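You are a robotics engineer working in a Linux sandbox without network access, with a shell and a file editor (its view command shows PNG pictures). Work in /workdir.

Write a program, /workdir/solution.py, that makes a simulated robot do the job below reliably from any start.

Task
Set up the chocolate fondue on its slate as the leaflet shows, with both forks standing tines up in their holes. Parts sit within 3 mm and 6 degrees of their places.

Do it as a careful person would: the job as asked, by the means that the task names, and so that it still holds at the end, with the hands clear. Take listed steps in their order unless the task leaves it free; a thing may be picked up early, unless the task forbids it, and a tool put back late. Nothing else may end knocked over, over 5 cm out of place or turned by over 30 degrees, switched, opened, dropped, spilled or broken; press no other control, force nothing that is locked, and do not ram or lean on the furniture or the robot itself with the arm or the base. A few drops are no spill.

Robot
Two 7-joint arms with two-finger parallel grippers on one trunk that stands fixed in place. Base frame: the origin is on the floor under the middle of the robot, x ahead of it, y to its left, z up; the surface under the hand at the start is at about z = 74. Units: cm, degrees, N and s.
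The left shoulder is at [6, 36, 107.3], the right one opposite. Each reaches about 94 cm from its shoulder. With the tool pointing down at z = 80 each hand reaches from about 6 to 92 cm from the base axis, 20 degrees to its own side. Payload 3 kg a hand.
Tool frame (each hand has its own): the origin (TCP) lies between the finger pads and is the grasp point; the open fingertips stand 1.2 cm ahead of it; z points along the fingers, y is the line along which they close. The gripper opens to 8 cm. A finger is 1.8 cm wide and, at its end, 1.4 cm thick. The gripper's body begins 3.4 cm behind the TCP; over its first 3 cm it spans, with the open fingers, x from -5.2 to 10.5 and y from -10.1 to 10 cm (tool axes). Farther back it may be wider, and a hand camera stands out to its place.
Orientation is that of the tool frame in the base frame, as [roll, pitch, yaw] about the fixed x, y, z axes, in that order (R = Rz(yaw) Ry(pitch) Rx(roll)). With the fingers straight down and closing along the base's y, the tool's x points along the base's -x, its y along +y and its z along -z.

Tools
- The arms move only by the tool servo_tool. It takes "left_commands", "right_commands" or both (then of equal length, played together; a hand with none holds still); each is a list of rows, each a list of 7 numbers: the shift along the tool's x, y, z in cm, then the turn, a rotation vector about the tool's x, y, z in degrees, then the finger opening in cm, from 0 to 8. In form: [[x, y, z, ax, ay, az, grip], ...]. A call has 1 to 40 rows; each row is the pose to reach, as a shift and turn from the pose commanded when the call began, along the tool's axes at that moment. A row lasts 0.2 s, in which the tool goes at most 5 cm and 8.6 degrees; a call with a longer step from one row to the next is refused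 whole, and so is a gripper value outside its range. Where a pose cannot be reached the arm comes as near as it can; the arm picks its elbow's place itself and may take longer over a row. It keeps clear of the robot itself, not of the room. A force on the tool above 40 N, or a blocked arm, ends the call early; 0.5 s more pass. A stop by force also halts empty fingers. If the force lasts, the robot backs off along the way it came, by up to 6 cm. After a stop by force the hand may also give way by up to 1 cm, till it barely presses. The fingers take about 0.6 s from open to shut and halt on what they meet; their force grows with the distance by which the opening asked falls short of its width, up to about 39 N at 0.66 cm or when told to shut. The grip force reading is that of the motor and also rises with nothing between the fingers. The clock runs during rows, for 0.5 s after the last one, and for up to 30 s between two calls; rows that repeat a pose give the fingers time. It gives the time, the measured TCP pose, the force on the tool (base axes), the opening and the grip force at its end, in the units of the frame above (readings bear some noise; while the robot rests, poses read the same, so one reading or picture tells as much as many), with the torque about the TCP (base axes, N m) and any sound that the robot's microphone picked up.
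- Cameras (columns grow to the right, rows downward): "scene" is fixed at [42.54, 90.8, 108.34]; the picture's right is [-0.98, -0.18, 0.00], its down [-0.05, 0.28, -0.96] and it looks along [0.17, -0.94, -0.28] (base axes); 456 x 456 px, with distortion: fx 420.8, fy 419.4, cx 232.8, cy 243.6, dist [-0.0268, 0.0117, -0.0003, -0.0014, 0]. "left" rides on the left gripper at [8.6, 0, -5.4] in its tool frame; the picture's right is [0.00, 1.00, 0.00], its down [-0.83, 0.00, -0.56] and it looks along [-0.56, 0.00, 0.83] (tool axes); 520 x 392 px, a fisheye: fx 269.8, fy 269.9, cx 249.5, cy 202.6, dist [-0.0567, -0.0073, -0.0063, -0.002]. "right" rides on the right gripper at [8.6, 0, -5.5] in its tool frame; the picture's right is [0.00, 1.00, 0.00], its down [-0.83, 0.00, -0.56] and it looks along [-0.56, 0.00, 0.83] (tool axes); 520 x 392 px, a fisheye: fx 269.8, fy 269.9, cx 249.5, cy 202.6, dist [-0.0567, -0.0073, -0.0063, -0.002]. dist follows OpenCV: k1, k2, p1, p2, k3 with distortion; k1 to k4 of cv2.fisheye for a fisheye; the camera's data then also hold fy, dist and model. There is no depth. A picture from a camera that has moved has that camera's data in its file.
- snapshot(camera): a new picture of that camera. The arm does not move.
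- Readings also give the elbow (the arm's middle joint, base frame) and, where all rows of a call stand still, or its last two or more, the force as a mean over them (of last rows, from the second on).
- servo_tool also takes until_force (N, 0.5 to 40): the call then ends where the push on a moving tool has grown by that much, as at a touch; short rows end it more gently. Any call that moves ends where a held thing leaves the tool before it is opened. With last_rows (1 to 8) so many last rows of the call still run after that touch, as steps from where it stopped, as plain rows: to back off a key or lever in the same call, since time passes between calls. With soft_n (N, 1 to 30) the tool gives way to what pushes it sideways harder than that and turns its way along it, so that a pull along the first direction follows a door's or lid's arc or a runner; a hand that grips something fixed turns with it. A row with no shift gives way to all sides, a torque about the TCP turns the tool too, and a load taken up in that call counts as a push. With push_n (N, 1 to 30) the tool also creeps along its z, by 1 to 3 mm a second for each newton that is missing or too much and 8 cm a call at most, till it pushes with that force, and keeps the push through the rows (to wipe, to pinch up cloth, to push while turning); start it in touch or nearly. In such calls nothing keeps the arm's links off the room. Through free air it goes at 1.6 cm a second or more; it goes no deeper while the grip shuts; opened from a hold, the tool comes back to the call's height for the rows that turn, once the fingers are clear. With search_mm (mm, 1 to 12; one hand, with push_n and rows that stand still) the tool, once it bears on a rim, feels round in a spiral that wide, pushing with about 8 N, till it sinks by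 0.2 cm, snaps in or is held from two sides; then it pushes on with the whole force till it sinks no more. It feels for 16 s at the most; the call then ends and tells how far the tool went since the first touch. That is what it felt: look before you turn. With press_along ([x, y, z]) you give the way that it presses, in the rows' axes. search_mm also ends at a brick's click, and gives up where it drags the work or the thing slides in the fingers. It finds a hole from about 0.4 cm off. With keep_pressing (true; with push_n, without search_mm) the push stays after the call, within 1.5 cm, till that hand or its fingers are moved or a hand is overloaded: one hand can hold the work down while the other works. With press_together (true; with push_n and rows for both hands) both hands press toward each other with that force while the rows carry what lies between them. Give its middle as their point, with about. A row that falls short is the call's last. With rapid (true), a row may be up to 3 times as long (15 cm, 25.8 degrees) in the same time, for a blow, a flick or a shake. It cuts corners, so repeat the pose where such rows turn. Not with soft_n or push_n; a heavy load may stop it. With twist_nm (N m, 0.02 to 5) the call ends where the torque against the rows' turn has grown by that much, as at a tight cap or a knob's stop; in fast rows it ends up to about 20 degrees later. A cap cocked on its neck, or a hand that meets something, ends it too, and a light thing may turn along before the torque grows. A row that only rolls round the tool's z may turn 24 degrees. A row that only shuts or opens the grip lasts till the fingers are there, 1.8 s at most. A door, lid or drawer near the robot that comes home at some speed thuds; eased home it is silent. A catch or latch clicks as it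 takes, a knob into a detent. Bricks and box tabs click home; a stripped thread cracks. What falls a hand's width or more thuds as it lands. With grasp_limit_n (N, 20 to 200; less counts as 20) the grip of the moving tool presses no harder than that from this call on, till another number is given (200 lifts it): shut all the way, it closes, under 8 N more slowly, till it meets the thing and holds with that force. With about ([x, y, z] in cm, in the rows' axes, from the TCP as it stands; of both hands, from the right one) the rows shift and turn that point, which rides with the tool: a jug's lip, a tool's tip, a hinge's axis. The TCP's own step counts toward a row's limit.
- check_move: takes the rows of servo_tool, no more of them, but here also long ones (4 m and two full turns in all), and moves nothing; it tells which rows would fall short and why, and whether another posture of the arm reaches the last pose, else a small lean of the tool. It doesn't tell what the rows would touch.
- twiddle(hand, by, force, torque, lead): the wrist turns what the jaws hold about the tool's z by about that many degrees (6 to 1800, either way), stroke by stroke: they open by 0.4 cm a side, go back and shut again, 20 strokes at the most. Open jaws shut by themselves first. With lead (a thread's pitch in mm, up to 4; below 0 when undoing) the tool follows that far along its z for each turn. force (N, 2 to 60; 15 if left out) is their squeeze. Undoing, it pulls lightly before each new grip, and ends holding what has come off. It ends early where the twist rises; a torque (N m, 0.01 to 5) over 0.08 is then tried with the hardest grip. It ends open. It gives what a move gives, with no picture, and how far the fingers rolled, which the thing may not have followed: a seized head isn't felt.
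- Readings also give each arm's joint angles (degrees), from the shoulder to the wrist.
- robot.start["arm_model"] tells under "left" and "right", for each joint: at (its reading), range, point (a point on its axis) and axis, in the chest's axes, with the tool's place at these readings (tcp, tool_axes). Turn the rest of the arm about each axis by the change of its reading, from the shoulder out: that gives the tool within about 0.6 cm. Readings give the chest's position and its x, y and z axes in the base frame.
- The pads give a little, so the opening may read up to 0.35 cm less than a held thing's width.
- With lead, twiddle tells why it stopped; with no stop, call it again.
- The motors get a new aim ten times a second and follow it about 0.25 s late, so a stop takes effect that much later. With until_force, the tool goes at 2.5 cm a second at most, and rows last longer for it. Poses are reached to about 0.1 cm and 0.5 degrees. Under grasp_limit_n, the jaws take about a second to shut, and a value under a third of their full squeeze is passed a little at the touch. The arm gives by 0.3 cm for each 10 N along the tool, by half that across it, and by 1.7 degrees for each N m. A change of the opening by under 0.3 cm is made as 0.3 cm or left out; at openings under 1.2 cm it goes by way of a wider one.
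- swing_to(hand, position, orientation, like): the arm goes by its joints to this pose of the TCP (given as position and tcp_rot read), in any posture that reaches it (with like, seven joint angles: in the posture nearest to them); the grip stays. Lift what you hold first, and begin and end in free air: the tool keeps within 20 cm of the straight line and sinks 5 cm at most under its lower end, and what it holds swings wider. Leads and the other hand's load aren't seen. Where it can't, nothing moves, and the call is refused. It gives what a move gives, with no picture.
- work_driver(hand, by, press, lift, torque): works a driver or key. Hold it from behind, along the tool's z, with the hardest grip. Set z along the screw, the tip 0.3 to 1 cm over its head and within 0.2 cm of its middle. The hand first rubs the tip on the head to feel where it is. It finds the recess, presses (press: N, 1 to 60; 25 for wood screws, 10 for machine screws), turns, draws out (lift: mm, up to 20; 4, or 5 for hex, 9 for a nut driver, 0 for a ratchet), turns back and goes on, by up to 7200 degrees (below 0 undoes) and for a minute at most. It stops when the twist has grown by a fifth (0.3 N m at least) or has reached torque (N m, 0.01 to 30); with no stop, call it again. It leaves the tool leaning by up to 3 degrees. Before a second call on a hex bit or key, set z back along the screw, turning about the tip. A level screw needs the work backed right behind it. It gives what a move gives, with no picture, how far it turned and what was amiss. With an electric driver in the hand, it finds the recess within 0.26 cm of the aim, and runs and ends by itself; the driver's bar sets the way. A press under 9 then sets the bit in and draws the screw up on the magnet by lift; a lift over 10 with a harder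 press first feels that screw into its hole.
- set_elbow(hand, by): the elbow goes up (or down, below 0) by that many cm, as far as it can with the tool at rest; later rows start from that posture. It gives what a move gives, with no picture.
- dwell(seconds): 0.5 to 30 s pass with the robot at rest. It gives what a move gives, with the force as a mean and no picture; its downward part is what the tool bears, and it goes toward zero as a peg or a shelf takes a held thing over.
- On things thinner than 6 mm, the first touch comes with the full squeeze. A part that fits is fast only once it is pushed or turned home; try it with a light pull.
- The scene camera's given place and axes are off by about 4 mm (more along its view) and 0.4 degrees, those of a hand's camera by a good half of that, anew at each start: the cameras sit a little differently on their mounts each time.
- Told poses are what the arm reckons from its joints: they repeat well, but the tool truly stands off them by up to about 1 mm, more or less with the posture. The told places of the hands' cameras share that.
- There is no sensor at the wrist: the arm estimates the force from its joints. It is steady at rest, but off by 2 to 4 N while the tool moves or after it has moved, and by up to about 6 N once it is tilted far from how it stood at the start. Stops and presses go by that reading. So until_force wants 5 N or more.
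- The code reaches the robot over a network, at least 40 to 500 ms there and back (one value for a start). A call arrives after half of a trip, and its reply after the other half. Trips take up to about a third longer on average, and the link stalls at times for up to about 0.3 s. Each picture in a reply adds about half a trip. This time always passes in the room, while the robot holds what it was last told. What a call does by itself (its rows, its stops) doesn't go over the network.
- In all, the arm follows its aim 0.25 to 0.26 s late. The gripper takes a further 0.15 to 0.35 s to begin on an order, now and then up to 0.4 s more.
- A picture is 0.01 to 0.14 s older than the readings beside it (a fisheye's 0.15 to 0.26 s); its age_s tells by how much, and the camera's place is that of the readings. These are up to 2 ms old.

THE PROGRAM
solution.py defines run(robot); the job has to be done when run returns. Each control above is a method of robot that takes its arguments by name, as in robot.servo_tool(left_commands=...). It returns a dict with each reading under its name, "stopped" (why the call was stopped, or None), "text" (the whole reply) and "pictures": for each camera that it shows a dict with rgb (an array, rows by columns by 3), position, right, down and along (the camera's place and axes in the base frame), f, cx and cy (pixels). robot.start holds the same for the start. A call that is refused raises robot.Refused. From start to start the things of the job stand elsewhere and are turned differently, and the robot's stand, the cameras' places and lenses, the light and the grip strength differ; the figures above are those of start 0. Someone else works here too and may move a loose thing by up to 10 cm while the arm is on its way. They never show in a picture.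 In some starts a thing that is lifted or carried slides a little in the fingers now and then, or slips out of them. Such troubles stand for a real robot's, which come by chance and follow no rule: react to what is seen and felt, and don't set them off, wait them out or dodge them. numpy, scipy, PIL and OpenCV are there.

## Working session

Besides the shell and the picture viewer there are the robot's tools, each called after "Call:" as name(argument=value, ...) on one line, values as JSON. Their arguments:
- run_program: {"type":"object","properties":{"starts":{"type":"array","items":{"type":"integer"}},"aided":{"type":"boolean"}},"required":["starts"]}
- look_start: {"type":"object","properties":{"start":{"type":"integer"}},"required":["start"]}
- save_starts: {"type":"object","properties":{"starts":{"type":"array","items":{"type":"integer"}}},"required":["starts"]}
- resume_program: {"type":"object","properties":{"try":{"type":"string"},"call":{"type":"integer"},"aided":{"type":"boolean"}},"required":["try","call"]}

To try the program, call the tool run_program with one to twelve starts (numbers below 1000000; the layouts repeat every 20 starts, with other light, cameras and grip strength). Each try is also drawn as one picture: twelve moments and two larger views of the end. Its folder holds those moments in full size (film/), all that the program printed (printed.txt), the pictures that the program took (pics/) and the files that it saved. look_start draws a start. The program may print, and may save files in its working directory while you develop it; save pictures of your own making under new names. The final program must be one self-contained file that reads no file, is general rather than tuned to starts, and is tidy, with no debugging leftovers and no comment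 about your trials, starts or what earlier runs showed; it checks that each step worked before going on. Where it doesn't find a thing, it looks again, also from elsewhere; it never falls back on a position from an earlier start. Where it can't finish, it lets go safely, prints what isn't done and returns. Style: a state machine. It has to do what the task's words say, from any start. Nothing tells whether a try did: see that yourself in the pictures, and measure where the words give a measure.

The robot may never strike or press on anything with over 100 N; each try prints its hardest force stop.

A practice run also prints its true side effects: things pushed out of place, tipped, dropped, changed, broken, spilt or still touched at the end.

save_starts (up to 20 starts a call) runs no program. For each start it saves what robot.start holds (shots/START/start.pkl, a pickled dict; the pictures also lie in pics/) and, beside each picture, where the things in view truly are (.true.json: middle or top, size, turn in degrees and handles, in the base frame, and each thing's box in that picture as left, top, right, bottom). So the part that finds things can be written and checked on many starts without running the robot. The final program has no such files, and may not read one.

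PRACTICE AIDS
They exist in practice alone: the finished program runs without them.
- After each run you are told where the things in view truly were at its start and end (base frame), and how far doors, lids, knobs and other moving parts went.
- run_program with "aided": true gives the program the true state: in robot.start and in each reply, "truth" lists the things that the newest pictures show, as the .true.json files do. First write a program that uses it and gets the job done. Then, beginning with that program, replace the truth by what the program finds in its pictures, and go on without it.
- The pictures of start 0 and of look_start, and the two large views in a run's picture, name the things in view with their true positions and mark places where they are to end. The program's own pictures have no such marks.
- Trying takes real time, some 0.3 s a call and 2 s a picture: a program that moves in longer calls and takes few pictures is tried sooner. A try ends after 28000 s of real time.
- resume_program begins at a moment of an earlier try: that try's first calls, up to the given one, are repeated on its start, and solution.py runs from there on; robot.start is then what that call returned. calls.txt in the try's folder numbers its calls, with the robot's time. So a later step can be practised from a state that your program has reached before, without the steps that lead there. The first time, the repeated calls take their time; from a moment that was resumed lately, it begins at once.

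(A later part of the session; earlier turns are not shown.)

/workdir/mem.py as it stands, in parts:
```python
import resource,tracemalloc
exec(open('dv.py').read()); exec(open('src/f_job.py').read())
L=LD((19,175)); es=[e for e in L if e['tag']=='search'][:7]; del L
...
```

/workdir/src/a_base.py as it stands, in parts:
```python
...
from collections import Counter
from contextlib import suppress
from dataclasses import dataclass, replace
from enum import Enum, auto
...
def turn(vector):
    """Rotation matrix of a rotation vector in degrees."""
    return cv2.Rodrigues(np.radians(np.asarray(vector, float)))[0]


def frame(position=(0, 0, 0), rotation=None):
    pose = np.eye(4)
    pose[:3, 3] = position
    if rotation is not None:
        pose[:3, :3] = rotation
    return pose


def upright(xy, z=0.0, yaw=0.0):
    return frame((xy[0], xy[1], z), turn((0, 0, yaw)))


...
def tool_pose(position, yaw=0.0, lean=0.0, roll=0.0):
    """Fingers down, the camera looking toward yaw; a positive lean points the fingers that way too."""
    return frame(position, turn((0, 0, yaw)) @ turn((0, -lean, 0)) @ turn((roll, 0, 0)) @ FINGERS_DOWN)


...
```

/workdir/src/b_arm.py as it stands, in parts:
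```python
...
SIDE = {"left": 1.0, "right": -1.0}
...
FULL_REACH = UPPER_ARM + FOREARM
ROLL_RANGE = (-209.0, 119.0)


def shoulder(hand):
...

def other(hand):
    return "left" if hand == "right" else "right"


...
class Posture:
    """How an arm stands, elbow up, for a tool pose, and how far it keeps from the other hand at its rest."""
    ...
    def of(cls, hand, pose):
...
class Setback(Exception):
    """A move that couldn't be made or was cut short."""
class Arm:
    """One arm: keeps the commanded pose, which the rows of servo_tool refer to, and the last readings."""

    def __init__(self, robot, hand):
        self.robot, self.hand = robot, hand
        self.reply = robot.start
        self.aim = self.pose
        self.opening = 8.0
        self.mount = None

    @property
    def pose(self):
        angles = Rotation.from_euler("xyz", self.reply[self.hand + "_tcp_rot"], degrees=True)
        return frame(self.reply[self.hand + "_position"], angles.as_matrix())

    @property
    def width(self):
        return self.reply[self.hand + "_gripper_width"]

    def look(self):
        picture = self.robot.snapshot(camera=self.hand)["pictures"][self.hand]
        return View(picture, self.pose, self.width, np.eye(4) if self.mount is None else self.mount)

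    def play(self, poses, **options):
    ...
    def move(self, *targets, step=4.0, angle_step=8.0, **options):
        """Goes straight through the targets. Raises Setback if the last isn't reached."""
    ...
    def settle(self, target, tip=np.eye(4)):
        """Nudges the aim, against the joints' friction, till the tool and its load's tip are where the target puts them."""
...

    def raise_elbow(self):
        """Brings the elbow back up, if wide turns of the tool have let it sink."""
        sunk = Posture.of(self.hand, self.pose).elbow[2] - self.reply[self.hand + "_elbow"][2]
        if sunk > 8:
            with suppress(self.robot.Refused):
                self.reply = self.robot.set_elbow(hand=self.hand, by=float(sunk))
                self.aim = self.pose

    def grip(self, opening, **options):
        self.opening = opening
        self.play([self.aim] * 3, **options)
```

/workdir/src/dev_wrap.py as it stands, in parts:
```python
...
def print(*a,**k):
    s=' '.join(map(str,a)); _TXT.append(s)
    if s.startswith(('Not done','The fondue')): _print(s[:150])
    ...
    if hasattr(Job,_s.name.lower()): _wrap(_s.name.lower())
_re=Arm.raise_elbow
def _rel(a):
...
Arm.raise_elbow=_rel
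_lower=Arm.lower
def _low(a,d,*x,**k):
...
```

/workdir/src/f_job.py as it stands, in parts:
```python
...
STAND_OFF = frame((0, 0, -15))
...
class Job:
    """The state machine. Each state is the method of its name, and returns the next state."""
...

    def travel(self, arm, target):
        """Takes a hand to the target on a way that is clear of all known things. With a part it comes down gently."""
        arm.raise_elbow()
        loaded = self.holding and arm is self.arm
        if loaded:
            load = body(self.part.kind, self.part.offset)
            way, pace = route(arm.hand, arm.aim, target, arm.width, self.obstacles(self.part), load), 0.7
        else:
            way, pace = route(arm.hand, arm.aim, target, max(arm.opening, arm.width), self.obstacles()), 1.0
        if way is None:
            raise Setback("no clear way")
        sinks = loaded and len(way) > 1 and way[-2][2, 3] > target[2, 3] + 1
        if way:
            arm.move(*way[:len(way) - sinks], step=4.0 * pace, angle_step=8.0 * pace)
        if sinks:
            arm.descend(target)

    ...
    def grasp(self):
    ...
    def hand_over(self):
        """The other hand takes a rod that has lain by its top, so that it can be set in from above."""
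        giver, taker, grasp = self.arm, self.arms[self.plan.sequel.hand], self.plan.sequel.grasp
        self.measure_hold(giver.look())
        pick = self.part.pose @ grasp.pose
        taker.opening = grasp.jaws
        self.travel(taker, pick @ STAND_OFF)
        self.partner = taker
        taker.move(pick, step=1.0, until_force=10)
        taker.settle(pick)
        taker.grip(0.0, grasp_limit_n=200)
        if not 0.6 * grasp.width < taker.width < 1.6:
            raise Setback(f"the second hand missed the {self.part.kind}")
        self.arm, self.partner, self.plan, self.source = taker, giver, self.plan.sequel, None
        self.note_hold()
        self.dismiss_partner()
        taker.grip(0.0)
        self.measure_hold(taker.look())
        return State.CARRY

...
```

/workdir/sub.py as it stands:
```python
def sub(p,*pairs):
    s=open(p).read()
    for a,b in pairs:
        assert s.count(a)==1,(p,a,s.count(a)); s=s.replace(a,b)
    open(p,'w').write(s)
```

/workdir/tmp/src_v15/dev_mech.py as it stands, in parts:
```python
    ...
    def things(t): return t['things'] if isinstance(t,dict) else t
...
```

```bash
cd /workdir && grep -l "falls short" runs/*/dev.txt; python - <<'P'
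from sub import sub
import re
s=open('src/b_arm.py').read()
a=s.index('    def raise_elbow'); b=s.index('    def grip(self')
s=s[:a]+'''    def unwind(self):
        """Turns the shoulder back to its usual side. At the neutral pose, the tool stays nearly still for that."""
        try:
            self.reply = self.robot.swing_to(hand=self.hand, position=self.reply[self.hand + "_position"],
                                             orientation=self.reply[self.hand + "_tcp_rot"], like=NEUTRAL_JOINTS)
        except self.robot.Refused as refusal:
            raise Setback(str(refusal))
        self.aim = self.pose

'''+s[b:]
open('src/b_arm.py','w').write(s)
sub('src/b_arm.py',('''ROLL_RANGE = (-209.0, 119.0)
''','''ROLL_RANGE = (-209.0, 119.0)
NEUTRAL_JOINTS = [12.0, 0.0, 0.0, 119.0, 0.0, 62.0, 12.0]
'''),('''def other(hand):''','''def neutral(hand):
    """A tool pose at which the upper arm stands upright."""
    return tool_pose((58, 25 * SIDE[hand], 108))


def other(hand):'''),
('''    def look(self):''','''    @property
    def wound(self):
        """Whether the shoulder has turned round, so that its first joint may run into its stop."""
        return abs(self.reply[self.hand + "_joint angles"][0]) > 100

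    def look(self):'''))
sub('src/a_base.py',('from contextlib import suppress\n',''))
sub('src/f_job.py',('''    def travel(self, arm, target):
        """Takes a hand to the target on a way that is clear of all known things. With a part it comes down gently."""
        arm.raise_elbow()
''','''    def travel(self, arm, target):
        """Takes a hand to the target, by way of the neutral pose if its shoulder has to be unwound."""
        if arm.wound:
            self.follow_route(arm, neutral(arm.hand))
            arm.unwind()
        self.follow_route(arm, target)

    def follow_route(self, arm, target):
        """Goes to the target on a way that is clear of all known things. With a part the hand comes down gently."""
'''),
('''        pick = self.part.pose @ grasp.pose
        taker.opening = grasp.jaws
        self.travel(taker, pick @ STAND_OFF)
        self.partner = taker
        taker.move(pick, step=1.0, until_force=10)
        taker.settle(pick)
        taker.grip(0.0, grasp_limit_n=200)
        if not 0.6 * grasp.width < taker.width < 1.6:
            raise Setback(f"the second hand missed the {self.part.kind}")
''','''        taker.opening, held = grasp.jaws, self.part.offset
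        self.travel(taker, self.part.pose @ grasp.pose @ STAND_OFF)
        self.partner = taker
        for swing in (0, 7, -7):
            self.part.offset = frame(rotation=turn((0, swing, 0))) @ held
            taker.move(self.part.pose @ grasp.pose, step=1.0, until_force=10)
            taker.settle(self.part.pose @ grasp.pose)
            taker.grip(0.0, grasp_limit_n=200)
            if 0.6 * grasp.width < taker.width < 1.6:
                break
            taker.grip(grasp.jaws)
        else:
            self.part.offset = held
            raise Setback(f"the second hand missed the {self.part.kind}")
'''),
('''        """The other hand takes a rod that has lain by its top, so that it can be set in from above."""''',
'''        """The other hand takes a rod that has lain by its top, so that it can be set in from above.

        The first hand's camera can hardly tell how the rod is swung in its fingers, so the second gropes for that.
        """'''))
s=open('src/dev_wrap.py').read()
a=s.index('_re=Arm.raise_elbow'); b=s.index('_lower=Arm.lower')
s=s[:a]+'''_fr=Job.follow_route
def _frl(j,a,t):
    try: _fr(j,a,t)
    finally: print('    q',a.hand,np.round(a.reply[a.hand+'_joint angles']).astype(int),a.pose[:3,3].round(),round(Posture.of(a.hand,a.pose).elbow[2]-a.reply[a.hand+'_elbow'][2],1))
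Job.follow_route=_frl
_uw=Arm.unwind
def _uwl(a):
    q=a.reply[a.hand+'_joint angles']; t=a.reply['t']; _uw(a); print('    UNWIND',a.hand,q,a.reply[a.hand+'_joint angles'],a.reply['t']-t)
Arm.unwind=_uwl
'''+s[b:]
open('src/dev_wrap.py','w').write(s)
sub('an.py',("'ELBOW'","'UNWIND'"))
P
./build.sh dev; grep -n "hand_over fork 2 t747" -A8 runs/020_start185/dev.txt | cut -c1-150
```

```text
runs/009_start114/dev.txt
runs/009_start116/dev.txt
runs/011_start5/dev.txt
runs/012_start7/dev.txt
runs/017_start168/dev.txt
runs/019_start163/dev.txt
runs/019_start174/dev.txt
runs/020_start183/dev.txt
runs/020_start185/dev.txt
runs/020_start186/dev.txt
runs/020_start187/dev.txt
363:hand_over fork 2 t747.3
364-    [95] measure_hold fork s0.82/42 [ 0.04 -0.   -0.03 -0.28 -0.59 -0.  ]
365-    [95] measure_hold fork* s0.84/44 [ 0.01 -0.   -0.08 -0.26  0.08 -0.  ]
366-    ELBOW left 5.0 5.0
367-    SETBACK the second hand missed the fork
368-recover fork 2 t761.5
369-carry fork 2 t772.9
370-hand_over fork 2 t782.7
371-    [96] measure_hold fork s0.68/43 [ 0.04  0.05 -0.02  0.13 -0.54  0.  ]
```

Call:
run_program(starts=[183,185,187,186,174,190,191,192], aided=true)

```text
start 183: the program ran to its end; ended at 521 s after 267 calls; force stops 0; side effects: none; picture: runs/022_start183/film.png
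truly, at the start (base frame, cm): fondue slate middle [72.3, -0.5, 75.0], turned 156.0 degrees; warmer leg middle [66.8, -20.3, 79.6], turned -65.0 degrees; warmer leg middle [69.2, -25.3, 79.6], turned -65.0 degrees; warmer leg middle [63.0, -25.1, 79.6], turned -65.0 degrees; fondue fork middle [71.8, -17.9, 83.3], turned -65.0 degrees; fondue fork middle [74.2, -23.0, 83.3], turned -65.0 degrees; warmer candle middle [52.0, 1.4, 74.9], turned 66.0 degrees; warmer ring middle [60.5, 18.2, 74.5], turned -92.0 degrees; fondue pot middle [77.0, 18.7, 76.9], turned -92.0 degrees; fork holder middle [68.0, -22.8, 75.3], turned -65.0 degrees; grooved post middle [71.0, -47.4, 82.1], turned 90.0 degrees; grooved post middle [76.0, -43.4, 82.1], turned 180.0 degrees; grooved post middle [81.0, -47.4, 82.1], turned 90.0 degrees; grooved post middle [86.0, -43.4, 82.1], turned 90.0 degrees; post holder middle [78.5, -45.4, 75.2], turned -90.0 degrees; chimney cap middle [68.3, -56.8, 75.0], turned -90.0 degrees
truly, at the end (base frame, cm): fondue slate middle [72.3, -0.5, 75.0], turned 156.0 degrees; warmer leg middle [75.0, 2.6, 79.0], turned -24.0 degrees; warmer leg middle [79.7, -3.8, 79.0], turned -100.0 degrees; warmer leg middle [71.8, -4.6, 79.0], turned -39.0 degrees; fondue fork middle [63.3, -0.3, 82.7], turned -25.0 degrees; fondue fork middle [66.2, 6.1, 82.7], turned 156.0 degrees; warmer candle middle [75.6, -1.8, 76.3], turned -168.0 degrees; warmer ring middle [75.5, -2.0, 82.5], turned -84.0 degrees; fondue pot middle [76.6, 0.4, 85.2], turned 156.0 degrees; grooved post middle [71.0, -47.4, 82.1], turned 90.0 degrees; fork holder middle [68.0, -22.8, 75.3], turned -65.0 degrees
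The fondue is set up.

start 185: the program ran to its end; ended at 757 s after 334 calls; force stops 0; side effects: none; picture: runs/022_start185/film.png
truly, at the start (base frame, cm): fondue slate middle [59.1, 2.3, 75.0], turned -3.0 degrees; warmer leg middle [70.4, -20.4, 79.6], turned -99.0 degrees; warmer leg middle [69.6, -26.0, 79.6], turned -99.0 degrees; warmer leg middle [64.6, -22.4, 79.6], turned -99.0 degrees; fondue fork middle [75.9, -21.3, 83.3], turned -99.0 degrees; fondue fork middle [75.0, -26.8, 83.3], turned -99.0 degrees; warmer candle middle [55.1, -15.9, 74.9], turned -109.0 degrees; warmer ring middle [51.7, 21.2, 74.5], turned -90.0 degrees; fondue pot middle [72.1, 22.5, 76.9], turned -94.0 degrees; grooved post middle [71.0, -47.4, 82.1], turned 90.0 degrees; grooved post middle [76.0, -43.4, 82.1], turned 180.0 degrees; fork holder middle [70.0, -23.2, 75.3], turned -99.0 degrees; grooved post middle [81.0, -47.4, 82.1], turned 90.0 degrees; chimney cap middle [68.3, -56.8, 75.0], turned -90.0 degrees; post holder middle [78.5, -45.4, 75.2], turned -90.0 degrees; grooved post middle [86.0, -43.4, 82.1], turned 90.0 degrees
truly, at the end (base frame, cm): fondue slate middle [59.1, 2.3, 75.0], turned -3.0 degrees; warmer leg middle [51.1, 2.8, 79.0], turned 72.0 degrees; warmer leg middle [57.7, -1.6, 79.0], turned -11.0 degrees; warmer leg middle [58.2, 6.4, 79.0], turned 54.0 degrees; fondue fork middle [67.6, 5.4, 82.7], turned 177.0 degrees; fondue fork middle [67.2, -1.6, 82.7], turned 177.0 degrees; warmer candle middle [55.6, 2.6, 76.3], turned -67.0 degrees; warmer ring middle [55.7, 2.5, 82.5], turned -123.0 degrees; fondue pot middle [55.6, -0.1, 85.2], turned -2.0 degrees; grooved post middle [71.0, -47.4, 82.1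], turned 90.0 degrees
The fondue is set up.

start 187: the program ran to its end; ended at 442 s after 211 calls; force stops 0; side effects: none; picture: runs/022_start187/film.png
truly, at the start (base frame, cm): fondue slate middle [69.0, 2.5, 75.0], turned -8.0 degrees; warmer leg middle [64.4, -19.2, 79.6], turned -63.0 degrees; warmer leg middle [67.0, -24.2, 79.6], turned -63.0 degrees; warmer leg middle [60.8, -24.2, 79.6], turned -63.0 degrees; fondue fork middle [69.3, -16.7, 83.3], turned -63.0 degrees; fondue fork middle [71.9, -21.6, 83.3], turned -63.0 degrees; warmer candle middle [47.6, 4.0, 74.9], turned 143.0 degrees; warmer ring middle [50.3, 21.1, 74.5], turned 90.0 degrees; fondue pot middle [64.1, 21.4, 76.9], turned -176.0 degrees; fork holder middle [65.7, -21.7, 75.3], turned -63.0 degrees; grooved post middle [66.0, -42.4, 82.1], turned 90.0 degrees; grooved post middle [71.0, -38.4, 82.1], turned 180.0 degrees; grooved post middle [76.0, -42.4, 82.1], turned 90.0 degrees; post holder middle [73.5, -40.4, 75.2], turned -90.0 degrees; grooved post middle [81.0, -38.4, 82.1], turned 90.0 degrees; chimney cap middle [63.3, -51.8, 75.0], turned -90.0 degrees
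truly, at the end (base frame, cm): fondue slate middle [69.0, 2.5, 75.0], turned -8.0 degrees; warmer leg middle [67.2, -1.3, 79.0], turned -98.0 degrees; warmer leg middle [60.9, 3.6, 79.0], turned -53.0 degrees; warmer leg middle [68.3, 6.6, 79.0], turned -38.0 degrees; fondue fork middle [77.1, 2.6, 76.5], turned -22.0 degrees; fondue fork middle [72.1, -5.0, 76.2], turned 174.0 degrees; warmer candle middle [65.5, 2.9, 76.3], turned 136.0 degrees; warmer ring middle [65.5, 2.9, 82.5], turned -7.0 degrees; fondue pot middle [65.2, 0.4, 85.2], turned -8.0 degrees; grooved post middle [66.0, -42.4, 82.1], turned 90.0 degrees; grooved post middle [71.0, -38.4, 82.1], turned 180.0 degrees; chimney cap middle [63.3, -51.8, 75.0], turned -90.0 degrees; fork holder middle [65.7, -21.7, 75.3], turned -63.0 degrees; grooved post middle [76.0, -42.4, 82.1], turned 90.0 degrees
Not done: fork 1, fork 2 (no clear way).

start 186: the program ran to its end; ended at 689 s after 275 calls; force stops 0; side effects: none; picture: runs/022_start186/film.png
truly, at the start (base frame, cm): fondue slate middle [65.3, 2.6, 75.0], turned 23.0 degrees; warmer leg middle [66.7, -16.3, 79.6], turned -80.0 degrees; warmer leg middle [67.6, -21.8, 79.6], turned -80.0 degrees; warmer leg middle [61.7, -20.0, 79.6], turned -80.0 degrees; fondue fork middle [72.1, -15.4, 83.3], turned -80.0 degrees; fondue fork middle [73.1, -20.9, 83.3], turned -80.0 degrees; warmer candle middle [48.2, -17.8, 74.9], turned -8.0 degrees; warmer ring middle [55.6, 26.0, 74.5], turned 90.0 degrees; fondue pot middle [72.9, 22.2, 76.9], turned -107.0 degrees; grooved post middle [66.0, -42.4, 82.1], turned 90.0 degrees; grooved post middle [71.0, -38.4, 82.1], turned 180.0 degrees; fork holder middle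 [67.2, -19.1, 75.3], turned -80.0 degrees; grooved post middle [76.0, -42.4, 82.1], turned 90.0 degrees; grooved post middle [81.0, -38.4, 82.1], turned 90.0 degrees; post holder middle [73.5, -40.4, 75.2], turned -90.0 degrees; lamp roof middle [83.5, -27.2, 77.3], turned -92.0 degrees
truly, at the end (base frame, cm): fondue slate middle [65.3, 2.6, 75.0], turned 23.0 degrees; warmer leg middle [57.9, -0.6, 79.0], turned 68.0 degrees; warmer leg middle [65.7, -1.5, 79.0], turned -52.0 degrees; warmer leg middle [62.6, 5.8, 79.0], turned -69.0 degrees; fondue fork middle [71.5, -18.0, 83.8], turned -79.0 degrees; fondue fork middle [73.1, -20.9, 83.3], turned -80.0 degrees; warmer candle middle [62.0, 1.2, 76.3], turned -1.0 degrees; warmer ring middle [62.1, 1.2, 82.5], turned 23.0 degrees; fondue pot middle [63.1, -1.2, 85.2], turned 22.0 degrees; grooved post middle [66.0, -42.4, 82.1], turned 90.0 degrees; grooved post middle [71.0, -38.4, 82.1], turned 180.0 degrees; chimney cap middle [63.3, -51.8, 75.0], turned -90.0 degrees; grooved post middle [76.0, -42.4, 82.1], turned 90.0 degrees
Not done: fork 1, fork 2 (stopped in row 7 (right hand): the force on the tool changed by as much as was asked; the commanded pose now lies on the row

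start 174: the program ran to its end; ended at 297 s after 92 calls; force stops 0; side effects: fondue leg on the floor; picture: runs/022_start174/film.png
truly, at the start (base frame, cm): fondue slate middle [63.2, -4.9, 75.0], turned 162.0 degrees; warmer leg middle [66.3, -20.3, 79.6], turned -79.0 degrees; warmer leg middle [67.4, -25.8, 79.6], turned -79.0 degrees; warmer leg middle [61.4, -24.1, 79.6], turned -79.0 degrees; fondue fork middle [71.7, -19.3, 83.3], turned -79.0 degrees; fondue fork middle [72.8, -24.8, 83.3], turned -79.0 degrees; warmer candle middle [49.3, -25.3, 74.9], turned 134.0 degrees; warmer ring middle [49.5, 19.2, 74.5], turned 96.0 degrees; fondue pot middle [70.7, 14.7, 76.9], turned -100.0 degrees; fork holder middle [66.8, -23.1, 75.3], turned -79.0 degrees; grooved post middle [71.0, -48.4, 82.1], turned 180.0 degrees; grooved post middle [66.0, -52.4, 82.1], turned 90.0 degrees; grooved post middle [76.0, -52.4, 82.1], turned 90.0 degrees; grooved post middle [81.0, -48.4, 82.1], turned 90.0 degrees; post holder middle [73.5, -50.4, 75.2], turned -90.0 degrees; lamp roof middle [83.5, -37.2, 77.3], turned -92.0 degrees
truly, at the end (base frame, cm): fondue slate middle [63.2, -4.9, 75.0], turned 162.0 degrees; warmer leg middle [66.3, -20.3, 79.6], turned -79.0 degrees; warmer leg middle [67.4, -25.8, 79.6], turned -79.0 degrees; warmer leg middle [40.0, 15.9, 0.7], turned -36.0 degrees; fondue fork middle [71.7, -19.3, 83.3], turned -79.0 degrees; fondue fork middle [72.8, -24.8, 83.3], turned -79.0 degrees; warmer candle middle [66.5, -5.9, 76.3], turned -179.0 degrees; warmer ring middle [49.5, 19.2, 74.5], turned 96.0 degrees; fondue pot middle [70.7, 14.7, 76.9], turned -100.0 degrees; grooved post middle [66.0, -52.4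, 82.1], turned 90.0 degrees; grooved post middle [71.0, -48.4, 82.1], turned 180.0 degrees; fork holder middle [66.8, -23.1, 75.3], turned -79.0 degrees
Not done: leg 1, leg 2, leg 3, ring, pot, fork 1, fork 2 (not found: leg).

start 190: the program ran to its end; ended at 729 s after 332 calls; force stops 0; side effects: none; picture: runs/022_start190/film.png
truly, at the start (base frame, cm): fondue slate middle [71.9, 1.0, 75.0], turned 179.0 degrees; warmer leg middle [75.8, -11.4, 79.6], turned -86.0 degrees; warmer leg middle [76.1, -17.0, 79.6], turned -86.0 degrees; warmer leg middle [70.5, -14.5, 79.6], turned -86.0 degrees; fondue fork middle [81.3, -11.0, 83.3], turned -86.0 degrees; fondue fork middle [81.6, -16.6, 83.3], turned -86.0 degrees; warmer candle middle [54.3, 0.9, 74.9], turned -166.0 degrees; warmer ring middle [54.0, 18.3, 74.5], turned 99.0 degrees; fondue pot middle [72.6, 16.7, 76.9], turned -93.0 degrees; grooved post middle [76.0, -43.4, 82.1], turned 180.0 degrees; grooved post middle [71.0, -47.4, 82.1], turned 90.0 degrees; fork holder middle [76.0, -14.2, 75.3], turned -86.0 degrees; grooved post middle [81.0, -47.4, 82.1], turned 90.0 degrees; grooved post middle [86.0, -43.4, 82.1], turned 90.0 degrees; post holder middle [78.5, -45.4, 75.2], turned -90.0 degrees; lamp roof middle [88.5, -32.2, 77.3], turned -92.0 degrees
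truly, at the end (base frame, cm): fondue slate middle [71.9, 1.0, 75.0], turned 179.0 degrees; warmer leg middle [80.0, 0.9, 79.0], turned 15.0 degrees; warmer leg middle [73.2, 5.0, 79.0], turned -91.0 degrees; warmer leg middle [73.1, -3.0, 79.0], turned -16.0 degrees; fondue fork middle [70.1, 8.6, 76.5], turned 121.0 degrees; fondue fork middle [63.5, -2.4, 82.7], turned 179.0 degrees; warmer candle middle [75.4, 1.1, 76.3], turned 101.0 degrees; warmer ring middle [75.5, 1.0, 82.5], turned 59.0 degrees; fondue pot middle [75.5, 3.6, 85.2], turned 180.0 degrees; grooved post middle [71.0, -47.4, 82.1], turned 90.0 degrees
Not done: fork 2 (no hand can get at the fork).

start 191: the program ran to its end; ended at 301 s after 115 calls; force stops 0; side effects: fondue leg on the floor; picture: runs/022_start191/film.png
truly, at the start (base frame, cm): fondue slate middle [68.7, -2.4, 75.0], turned 26.0 degrees; warmer leg middle [55.7, -27.6, 79.6], turned -69.0 degrees; warmer leg middle [57.7, -32.8, 79.6], turned -69.0 degrees; warmer leg middle [51.5, -32.1, 79.6], turned -69.0 degrees; fondue fork middle [60.8, -25.6, 83.3], turned -69.0 degrees; fondue fork middle [62.8, -30.8, 83.3], turned -69.0 degrees; warmer candle middle [48.1, -5.4, 74.9], turned 1.0 degrees; warmer ring middle [48.1, 10.0, 74.5], turned -5.0 degrees; fondue pot middle [75.1, 16.7, 76.9], turned 89.0 degrees; fork holder middle [56.7, -30.2, 75.3], turned -69.0 degrees; grooved post middle [71.0, -48.4, 82.1], turned 180.0 degrees; grooved post middle [66.0, -52.4, 82.1], turned 90.0 degrees; grooved post middle [76.0, -52.4, 82.1], turned 90.0 degrees; grooved post middle [81.0, -48.4, 82.1], turned 90.0 degrees; post holder middle [73.5, -50.4, 75.2], turned -90.0 degrees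; lamp roof middle [83.5, -37.2, 77.3], turned -92.0 degrees
truly, at the end (base frame, cm): fondue slate middle [68.7, -2.4, 75.0], turned 26.0 degrees; warmer leg middle [55.7, -27.6, 79.6], turned -69.0 degrees; warmer leg middle [65.9, 0.7, 79.0], turned -34.0 degrees; fondue fork middle [60.8, -25.6, 83.3], turned -69.0 degrees; fondue fork middle [62.8, -30.8, 83.3], turned -69.0 degrees; warmer candle middle [65.6, -3.9, 76.3], turned 27.0 degrees; warmer ring middle [48.1, 10.0, 74.5], turned -5.0 degrees; fondue pot middle [75.1, 16.7, 76.9], turned 89.0 degrees; fork holder middle [56.7, -30.2, 75.3], turned -69.0 degrees; grooved post middle [66.0, -52.4, 82.1], turned 90.0 degrees; grooved post middle [71.0, -48.4, 82.1], turned 180.0 degrees
Not done: leg 2, leg 3, ring, pot, fork 1, fork 2 (not found: leg).

start 192: the program ran to its end; ended at 770 s after 323 calls; force stops 0; side effects: none; picture: runs/022_start192/film.png
truly, at the start (base frame, cm): fondue slate middle [73.4, 14.0, 75.0], turned 175.0 degrees; warmer leg middle [61.2, -8.1, 79.6], turned -101.0 degrees; warmer leg middle [60.1, -13.6, 79.6], turned -101.0 degrees; warmer leg middle [55.3, -9.8, 79.6], turned -101.0 degrees; fondue fork middle [66.6, -9.1, 83.3], turned -101.0 degrees; fondue fork middle [65.5, -14.6, 83.3], turned -101.0 degrees; warmer candle middle [57.1, -0.2, 74.9], turned 55.0 degrees; warmer ring middle [53.0, 25.1, 74.5], turned -86.0 degrees; fondue pot middle [73.4, 35.1, 76.9], turned 121.0 degrees; grooved post middle [76.0, -28.4, 82.1], turned 180.0 degrees; grooved post middle [71.0, -32.4, 82.1], turned 90.0 degrees; fork holder middle [60.7, -10.8, 75.3], turned -101.0 degrees; grooved post middle [81.0, -32.4, 82.1],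 turned 90.0 degrees; grooved post middle [86.0, -28.4, 82.1], turned 90.0 degrees; post holder middle [78.5, -30.4, 75.2], turned -90.0 degrees; chimney cap middle [68.3, -41.8, 75.0], turned -90.0 degrees
truly, at the end (base frame, cm): fondue slate middle [73.4, 14.0, 75.0], turned 175.0 degrees; warmer leg middle [81.4, 13.3, 79.0], turned -66.0 degrees; warmer leg middle [74.9, 17.9, 79.0], turned -137.0 degrees; warmer leg middle [74.2, 10.0, 79.0], turned -154.0 degrees; fondue fork middle [64.8, 11.3, 82.7], turned -6.0 degrees; fondue fork middle [65.3, 18.3, 82.7], turned -6.0 degrees; warmer candle middle [76.9, 13.7, 76.3], turned 94.0 degrees; warmer ring middle [76.9, 13.8, 82.5], turned -65.0 degrees; fondue pot middle [77.3, 16.4, 85.2], turned 174.0 degrees; grooved post middle [71.0, -32.4, 82.1], turned 90.0 degrees; chimney cap middle [68.3, -41.8, 75.0], turned -90.0 degrees; grooved post middle [76.0, -28.4, 82.1], turned 180.0 degrees
The fondue is set up.
```

```bash
cd /workdir && python an.py 022_start187 022_start186 022_start174 022_start190 022_start191 | cut -c1-165 | grep -v "      truth" | grep -v "feel .* lower\|forced drop\|true offset\|insert .* lower"; grep -c UNWIND runs/022*/dev.txt; grep -h UNWIND runs/022*/dev.txt | cut -c1-170
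```

```text
== runs/022_start174 32 pics; lowers 1
    carry leg 1 t122.0 | DROP leg 15 21 [63.07 -9.01 78.68]
    recover leg 1 t129.4 | SOUND ['heard: thud']
    search leg 1 t135.6 | LOCATE leg 3 0.0 0 [63.06 -9.02 78.68] [ 0. -0.  1.]
    search leg 1 t135.6 | truth [([66.3, -20.3, 79.6], -79.0, 0), ([67.4, -25.8, 79.6], -79.0, 0), ([40.0, 15.9, 0.7], -36.0, 90)]
    search leg 1 t135.6 | LOCATE leg 4 0.0 0 [63.06 -9.02 78.68] [ 0. -0.  1.]
    search leg 1 t135.6 | truth [([66.3, -20.3, 79.6], -79.0, 0), ([67.4, -25.8, 79.6], -79.0, 0), ([40.0, 15.9, 0.7], -36.0, 90)]
    search leg 1 t135.6 | LOCATE leg 3 0.0 0 [63.06 -9.02 78.68] [ 0. -0.  1.]
    search leg 1 t135.6 | truth [([66.3, -20.3, 79.6], -79.0, 0), ([67.4, -25.8, 79.6], -79.0, 0), ([40.0, 15.9, 0.7], -36.0, 90)]
    search leg 1 t135.6 | LOCATE leg 3 0.0 0 [63.06 -9.02 78.68] [ 0. -0.  1.]
    search leg 1 t135.6 | truth [([66.3, -20.3, 79.6], -79.0, 0), ([67.4, -25.8, 79.6], -79.0, 0), ([40.0, 15.9, 0.7], -36.0, 90)]
    search leg 1 t135.6 | TROUBLE not found: leg
    park leg 1 t275.6 | Not done: leg 1, leg 2, leg 3, ring, pot, fork 1, fork 2 (not found: leg).
== runs/022_start186 88 pics; lowers 6
    carry leg 1 t121.2 | DROP leg 3 21 [ 61.98 -16.47  79.68]
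    search leg 1 t131.8 | LOCATE leg 3 0.79 192 [ 61.74 -20.06  75.76] [-0.  0.  1.]
    search leg 1 t131.8 | truth [([66.7, -16.3, 79.6], -80.0, 0), ([67.6, -21.8, 79.6], -80.0, 0), ([61.7, -20.0, 79.6], -80.0, 0)]
    carry fork 1 t443.0 | DROP fork 5 25 [71.94 -9.73 79.24]
    search fork 1 t453.4 | LOCATE fork 3 0.5 136 [ 72.13 -15.54  75.96] [-0.1  -0.27  0.96]
    search fork 1 t453.4 | truth [([71.4, -17.8, 83.8], -79.0, 19), ([73.1, -20.9, 83.3], -80.0, 0)]
    search fork 1 t453.4 | LOCATE fork 4 0.76 181 [ 72.3  -15.52  75.93] [-0.13 -0.29  0.95]
    search fork 1 t453.4 | truth [([71.4, -17.8, 83.8], -79.0, 19), ([73.1, -20.9, 83.3], -80.0, 0)]
    approach fork 1 t508.1 | SETBACK stopped in row 7 (right hand): the force on the tool changed by as much as was asked; the commanded po
    approach fork 1 t546.3 | SETBACK stopped in row 6 (right hand): the force on the tool changed by as much as was asked; the commanded po
    approach fork 1 t561.0 | SETBACK stopped in row 7 (right hand): the force on the tool changed by as much as was asked; the commanded po
    approach fork 1 t581.9 | SETBACK stopped in row 7 (right hand): the force on the tool changed by as much as was asked; the commanded po
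    approach fork 1 t596.8 | SETBACK stopped in row 7 (right hand): the force on the tool changed by as much as was asked; the commanded po
    approach fork 1 t618.0 | SETBACK stopped in row 7 (right hand): the force on the tool changed by as much as was asked; the commanded po
    approach fork 1 t632.6 | SETBACK stopped in row 7 (right hand): the force on the tool changed by as much as was asked; the commanded po
    approach fork 1 t653.4 | SETBACK stopped in row 7 (right hand): the force on the tool changed by as much as was asked; the commanded po
    approach fork 1 t667.9 | SETBACK stopped in row 7 (right hand): the force on the tool changed by as much as was asked; the commanded po
    choose fork 1 t683.7 | TROUBLE stopped in row 7 (right hand): the force on the tool changed by as much as was asked; the commanded po
    park fork 1 t683.7 | Not done: fork 1, fork 2 (stopped in row 7 (right hand): the force on the tool changed by as much as was asked
== runs/022_start187 63 pics; lowers 6
    carry fork 1 t361.4 | DROP fork 10 21 [75.71 -0.01 79.27]
    search fork 1 t371.8 | LOCATE fork 3 0.88 160 [73.95 -5.18 76.44] [0.37 0.93 0.05]
    search fork 1 t371.8 | truth [([77.1, 2.5, 76.5], -22.0, 90), ([71.9, -21.6, 83.3], -63.0, 0)]
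    carry fork 1 t423.8 | DROP fork 10 21 [76.18 -1.18 79.27]
    search fork 1 t434.3 | SETBACK no clear way
    search fork 1 t434.3 | SETBACK no clear way
    search fork 1 t434.3 | SETBACK no clear way
    search fork 1 t434.3 | SETBACK no clear way
    park fork 1 t434.3 | Not done: fork 1, fork 2 (no clear way).
== runs/022_start190 97 pics; lowers 8
    carry fork 1 t323.9 | DROP fork 17 28 [66.08 -4.4  79.31]
    search fork 1 t334.5 | LOCATE fork 3 0.82 139 [68.7  -6.48 73.55] [ 0.01 -0.02  1.  ]
    search fork 1 t334.5 | truth [([81.3, -11.0, 83.3], -86.0, 0), ([68.7, -6.6, 82.1], -153.0, 0)]
    carry fork 2 t406.3 | SETBACK stopped in row 5 (right hand): the force on the tool changed by as much as was asked; the commanded po
    search fork 2 t418.0 | LOCATE fork 3 0.78 176 [63.64  4.71 76.83] [-0.99 -0.05 -0.1 ]
    search fork 2 t418.0 | truth [([55.6, 4.5, 75.6], -52.0, 99), ([63.5, -2.4, 82.7], 179.0, 0)]
    carry fork 2 t499.0 | STOP stopped in row 11 (left hand): the held thing left the tool; the commanded pose is now the measured one
    carry fork 2 t499.0 | SOUND ['heard: thud']
    carry fork 2 t499.0 | SETBACK stopped in row 11 (left hand): the held thing left the tool; the commanded pose is now the measured on
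    search fork 2 t504.6 | LOCATE fork 3 0.89 180 [56.29 10.33 74.52] [-0.72  0.69  0.01]
    search fork 2 t504.6 | truth [([50.4, 16.1, 74.5], 46.0, 90), ([63.5, -2.4, 82.7], 179.0, 0)]
    approach fork 2 t516.5 | UNWIND left [104.1, 25.7, -100.2, 119.5, 27.4, 67.9, -8.4] [11.5, -3.2, 0.4, 121.0, 0.1, 62.0, 11.6] 3.8999999
    carry fork 2 t588.8 | UNWIND right [48.6, -3.7, -36.1, 120.8, -2.7, 62.4, 14.1] [23.3, -3.0, -11.2, 120.8, -0.9, 62.3, 12.7] 1.80000
    carry fork 2 t588.8 | STOP stopped in row 6 (right hand): the held thing left the tool; the commanded pose is now the measured one
    carry fork 2 t588.8 | SOUND ['heard: thud']
    carry fork 2 t588.8 | SETBACK stopped in row 6 (right hand): the held thing left the tool; the commanded pose is now the measured on
    search fork 2 t600.1 | LOCATE fork 3 0.75 157 [ 56.62 -17.77  74.37] [0.76 0.64 0.03]
    search fork 2 t600.1 | truth [([63.0, -12.4, 74.5], 130.0, 90), ([63.5, -2.4, 82.7], 179.0, 0)]
    carry fork 2 t683.1 | STOP stopped in row 24 (left hand): the held thing left the tool; the commanded pose is now the measured one
    carry fork 2 t683.1 | SETBACK stopped in row 24 (left hand): the held thing left the tool; the commanded pose is now the measured on
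    search fork 2 t697.1 | LOCATE fork 3 0.74 160 [63.11  4.38 76.67] [ 0.86  0.5  -0.03]
    search fork 2 t697.1 | truth [([70.1, 8.6, 76.5], 121.0, 90), ([63.5, -2.4, 82.7], 179.0, 0)]
    choose fork 2 t709.8 | TROUBLE no hand can get at the fork
    park fork 2 t709.8 | Not done: fork 2 (no hand can get at the fork).
== runs/022_start191 39 pics; lowers 2
    carry leg 2 t143.8 | SOUND ['heard: thud']
    carry leg 2 t143.8 | DROP leg 17 29 [59.25 -8.64 85.56]
    recover leg 2 t150.5 | SOUND ['heard: thud, thud']
    search leg 2 t155.3 | LOCATE leg 3 0.0 0 [59.22 -8.61 85.57] [0.01 0.   1.  ]
    search leg 2 t155.3 | truth [([55.7, -27.6, 79.6], -69.0, 0), ([33.7, -0.9, 3.9], 145.0, 0), ([65.9, 0.7, 79.0], -34.0, 0)]
    search leg 2 t155.3 | LOCATE leg 4 0.0 0 [59.22 -8.61 85.57] [0.01 0.   1.  ]
    search leg 2 t155.3 | truth [([55.7, -27.6, 79.6], -69.0, 0), ([33.7, -0.9, 3.9], 145.0, 0), ([65.9, 0.7, 79.0], -34.0, 0)]
    search leg 2 t155.3 | LOCATE leg 3 0.0 0 [59.22 -8.61 85.57] [0.01 0.   1.  ]
    search leg 2 t155.3 | truth [([55.7, -27.6, 79.6], -69.0, 0), ([33.7, -0.9, 3.9], 145.0, 0), ([65.9, 0.7, 79.0], -34.0, 0)]
    search leg 2 t155.3 | LOCATE leg 3 0.0 0 [59.22 -8.61 85.57] [0.01 0.   1.  ]
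    search leg 2 t155.3 | truth [([55.7, -27.6, 79.6], -69.0, 0), ([33.7, -0.9, 3.9], 145.0, 0), ([65.9, 0.7, 79.0], -34.0, 0)]
    search leg 2 t155.3 | TROUBLE not found: leg
    park leg 2 t280.1 | Not done: leg 2, leg 3, ring, pot, fork 1, fork 2 (not found: leg).
runs/022_start174/dev.txt:0
runs/022_start183/dev.txt:1
runs/022_start185/dev.txt:0
runs/022_start186/dev.txt:0
runs/022_start187/dev.txt:0
runs/022_start190/dev.txt:2
runs/022_start191/dev.txt:0
runs/022_start192/dev.txt:1
    UNWIND left [103.1, -35.4, -79.5, 119.1, -36.7, 72.0, 38.5] [14.1, -3.3, -2.1, 121.5, -0.3, 61.4, 11.9] 3.400000000000034
    UNWIND left [104.1, 25.7, -100.2, 119.5, 27.4, 67.9, -8.4] [11.5, -3.2, 0.4, 121.0, 0.1, 62.0, 11.6] 3.8999999999999773
    UNWIND right [48.6, -3.7, -36.1, 120.8, -2.7, 62.4, 14.1] [23.3, -3.0, -11.2, 120.8, -0.9, 62.3, 12.7] 1.8000000000000682
    UNWIND right [108.2, 17.8, -101.7, 120.1, 19.5, 64.9, -2.6] [13.5, -3.0, -1.7, 120.9, 0.0, 62.0, 11.8] 4.0
```

```bash
cd /workdir && sed -n '/^approach fork 2/,$p' runs/022_start190/dev.txt | grep -v "locate fork\*\|audit" | cut -c1-175 | head -130
```

```text
approach fork 2 t392.1
    q right [  1  57  26  56  -7  67 -76] [ 81. -11.  94.] 0.6
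    [67] relocate holder* s0.84/147 [-0.02 -0.02  0.    0.    0.   -0.03]
    [68] relocate holder* s0.88/147 [-0.02 -0.04  0.    0.    0.    0.14]
grasp fork 2 t400.3
    width 0.2
lift fork 2 t404.5
    [69] measure_hold fork s0.97/57 [-0.01 -0.04 -0.    0.23  0.05  0.  ]
    [69] measure_hold fork* s0.90/57 [ 0.02 -0.03 -0.17  0.19 -0.11  0.  ]
carry fork 2 t406.3
    q right [ 38  30  -2 100 -13  38  46] [64.  5. 93.] 0.0
    SETBACK stopped in row 5 (right hand): the force on the tool changed by as much as was asked; the commanded pose now lies on the row's line, as far along as the tool got
recover fork 2 t413.7
choose fork 2 t418.0
search fork 2 t418.0
    q right [39 28 -4 98  2 54 79] [61.  2. 95.] 0.0
    q right [29 28  7 98 -4 54 13] [61.  2. 95.] 0.0
    q right [ 20  29  18  98 -10  55 -53] [61.  2. 95.] 0.3
    LOCATE fork 3 0.78 176 [63.64  4.71 76.83] [-0.99 -0.05 -0.1 ]
      truth [([55.6, 4.5, 75.6], -52.0, 99), ([63.5, -2.4, 82.7], 179.0, 0)]
    cpu 13.7
choose fork 2 t429.5
    plan fork 2 right [63.64  4.71 76.83] [ 2.7  -2.34 -0.03] [-0.74  8.    0.  ] 1.5 RELAY [0.86 0.   5.7 ] [-0.99  0.    0.14] [0.14 0.   0.99] 0
approach fork 2 t429.5
    q right [33 26  5 98 -2 57 36] [58.  4. 96.] 0.0
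grasp fork 2 t457.8
    width 0.95
lift fork 2 t460.7
    [75] measure_hold fork s0.82/32 [ 0.07  0.04  0.02 -0.01  0.13 -0.  ]
    [75] measure_hold fork* s0.99/36 [-0.03  0.05  0.36 -0.01  1.86 -0.  ]
carry fork 2 t462.5
    q right [ 32   8   6 103  -1  70  38] [ 54.   0. 111.] -0.0
    q right [ 20   0   0 130  71  54  63] [ 54.  -7. 105.] 0.1
hand_over fork 2 t471.2
    [76] measure_hold fork s0.84/35 [ 0.05 -0.05  0.    0.22 -0.53 -0.  ]
    [76] measure_hold fork* s0.91/35 [ 0.11 -0.06 -0.04  0.13 -0.73  0.  ]
    q left [ 99 -51 -69 127  -2  46 -62] [ 54.  12. 120.] 10.5
    q right [ 15 -39 -12 153  -8  66   9] [ 40. -35. 108.] 0.3
    [77] measure_hold fork s0.77/57 [ 0.02 -0.01  0.01  0.13  0.62  0.  ]
    [77] measure_hold fork* s0.84/59 [-0.08 -0.01 -0.55  0.12 -0.87 -0.  ]
    width 0.2 [1.4, 0.9, -0.7] [-0.3, 1.2, 0.2]
carry fork 2 t499.0
    STOP stopped in row 11 (left hand): the held thing left the tool; the commanded pose is now the measured one
    SOUND ['heard: thud']
    q left [ 77 -17 -53 135  -8  32 -15] [ 56.  13. 109.] 0.9
    SETBACK stopped in row 11 (left hand): the held thing left the tool; the commanded pose is now the measured one
recover fork 2 t501.9
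choose fork 2 t504.6
search fork 2 t504.6
    q left [ 85  19 -61 125  23  48 -85] [56. 12. 95.] 1.3
    q left [ 95  29 -72 124  36  53 -24] [55. 12. 95.] 3.4
    q left [100  42 -80 122  49  60  38] [55. 12. 95.] 7.2
    LOCATE fork 3 0.89 180 [56.29 10.33 74.52] [-0.72  0.69  0.01]
      truth [([50.4, 16.1, 74.5], 46.0, 90), ([63.5, -2.4, 82.7], 179.0, 0)]
    cpu 15.6
choose fork 2 t516.5
    plan fork 2 left [56.29 10.33 74.53] [-43.76  -8.     0.  ] [-0.74  8.    0.  ] 1.7 RELAY [0.86 0.   5.7 ] [-0.99  0.    0.14] [0.14 0.   0.99] 0
approach fork 2 t516.5
    q left [ 104   26 -100  120   27   68   -8] [ 58.  25. 108.] 2.9
    UNWIND left [104.1, 25.7, -100.2, 119.5, 27.4, 67.9, -8.4] [11.5, -3.2, 0.4, 121.0, 0.1, 62.0, 11.6] 3.8999999999999773
    q left [ 18   6   8 127  -4  55 -15] [52. 14. 96.] -0.0
grasp fork 2 t552.4
    width 0.97
lift fork 2 t555.1
    [83] measure_hold fork s0.66/36 [-0.    0.02  0.01  0.08  0.69 -0.  ]
    [83] measure_hold fork* s0.78/32 [-0.03  0.02 -0.28  0.1  -0.    0.  ]
carry fork 2 t556.9
    q left [ 28   8   9 103  -2  70  38] [ 54.  -0. 111.] -0.0
    q left [ 18  -1   4 130  68  53  66] [ 54.   6. 106.] 0.0
hand_over fork 2 t565.8
    [84] measure_hold fork s0.70/38 [ 0.21 -0.01  0.08 -0.08  0.89 -0.  ]
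    [84] measure_hold fork* s0.98/39 [-0.01 -0.01  0.44 -0.08  0.48 -0.  ]
    q right [ 87 -34 -63 127  24  49 -81] [ 54. -13. 120.] 4.4
    q left [ 12 -39  -9 153  -6  66   8] [ 40.  35. 108.] 0.1
    [85] measure_hold fork s0.84/57 [-0.   -0.01 -0.01 -0.12  0.08  0.  ]
    [85] measure_hold fork* s0.80/61 [-0.03 -0.02 -1.1  -0.05 -0.76 -0.  ]
    width 0.2 [0.9, 0.5, 0.6] [-1.4, -1.2, -0.1]
carry fork 2 t588.8
    q right [ 49  -4 -36 121  -3  62  14] [ 58. -25. 108.] -0.0
    UNWIND right [48.6, -3.7, -36.1, 120.8, -2.7, 62.4, 14.1] [23.3, -3.0, -11.2, 120.8, -0.9, 62.3, 12.7] 1.8000000000000682
    STOP stopped in row 6 (right hand): the held thing left the tool; the commanded pose is now the measured one
    SOUND ['heard: thud']
    q right [ 28   2  -6 123  -1  53  23] [ 57. -16. 103.] 0.0
    SETBACK stopped in row 6 (right hand): the held thing left the tool; the commanded pose is now the measured one
recover fork 2 t597.4
choose fork 2 t600.1
search fork 2 t600.1
    q right [ 28   2  -6 136   0  42  67] [ 52. -17.  95.] -0.0
    q right [ 26   2  -4 136   0  42  -3] [ 52. -17.  95.] 0.0
    q right [ 25   2  -3 136   0  42 -73] [ 52. -17.  95.] -0.0
    LOCATE fork 3 0.75 157 [ 56.62 -17.77  74.37] [0.76 0.64 0.03]
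      truth [([63.0, -12.4, 74.5], 130.0, 90), ([63.5, -2.4, 82.7], 179.0, 0)]
    cpu 13.7
choose fork 2 t611.6
    plan fork 2 right [ 56.62 -17.77  74.53] [40.09 -8.   -0.  ] [-0.74  8.    0.  ] 2.8 RELAY [0.86 0.   5.7 ] [-0.99  0.   -0.14] [ 0.14 -0.   -0.99] 0
approach fork 2 t611.6
    q right [ 30  19  -8 109   0  60 -18] [ 61. -14.  96.] 0.1
grasp fork 2 t639.5
    width 0.97
lift fork 2 t644.5
    [91] measure_hold fork s0.83/42 [ 0.14 -0.02 -0.06 -0.11 -1.82  0.  ]
    [91] measure_hold fork* s0.78/43 [ 0.09 -0.02 -0.13 -0.11 -0.71  0.  ]
carry fork 2 t646.2
    q right [ 41   8  -4 103   1  70  36] [ 54.   0. 111.] 0.0
    q right [  40    0  -15  129   58   48 -104] [ 54.  -6. 105.] -0.0
hand_over fork 2 t655.5
    [92] measure_hold fork s0.80/39 [-0.   -0.    0.04 -0.19  0.67  0.  ]
    [92] measure_hold fork* s0.78/39 [ 0.03  0.    0.08 -0.23 -0.07 -0.  ]
    q left [ 71 -20 -50 122  34  58 -85] [ 54.  11. 121.] 1.1
    q right [ -5 -39   6 153   4  66  -2] [ 40. -35. 108.] 0.1
    [93] measure_hold fork s0.92/61 [0.09 0.02 0.03 0.42 0.03 0.  ]
    [93] measure_hold fork* s0.91/61 [-0.    0.02  0.18  0.43 -0.03  0.  ]
    width 0.75 [0.8, 2.0, -2.7] [-1.3, 0.3, -0.2]
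carry fork 2 t683.1
    STOP stopped in row 24 (left hand): the held thing left the tool; the commanded pose is now the measured one
    q left [ 74  36 -50 107  34  45   8] [63.  5. 93.] 3.0
    SETBACK stopped in row 24 (left hand): the held thing left the tool; the commanded pose is now the measured one
recover fork 2 t692.9
choose fork 2 t697.1
search fork 2 t697.1
    q left [ 62  23 -36 111  17  51 -77] [60.  6. 95.] 0.8
    q left [ 72  27 -47 111  25  53 -13] [60.  6. 95.] 1.6
    q left [ 81  34 -59 110  35  56  51] [60.  7. 95.] 3.2
    LOCATE fork 3 0.74 160 [63.11  4.38 76.67] [ 0.86  0.5  -0.03]
      truth [([70.1, 8.6, 76.5], 121.0, 90), ([63.5, -2.4, 82.7], 179.0, 0)]
    cpu 14.5
choose fork 2 t709.8
    TROUBLE no hand can get at the fork
give_up fork 2 t709.8
park fork 2 t709.8
```

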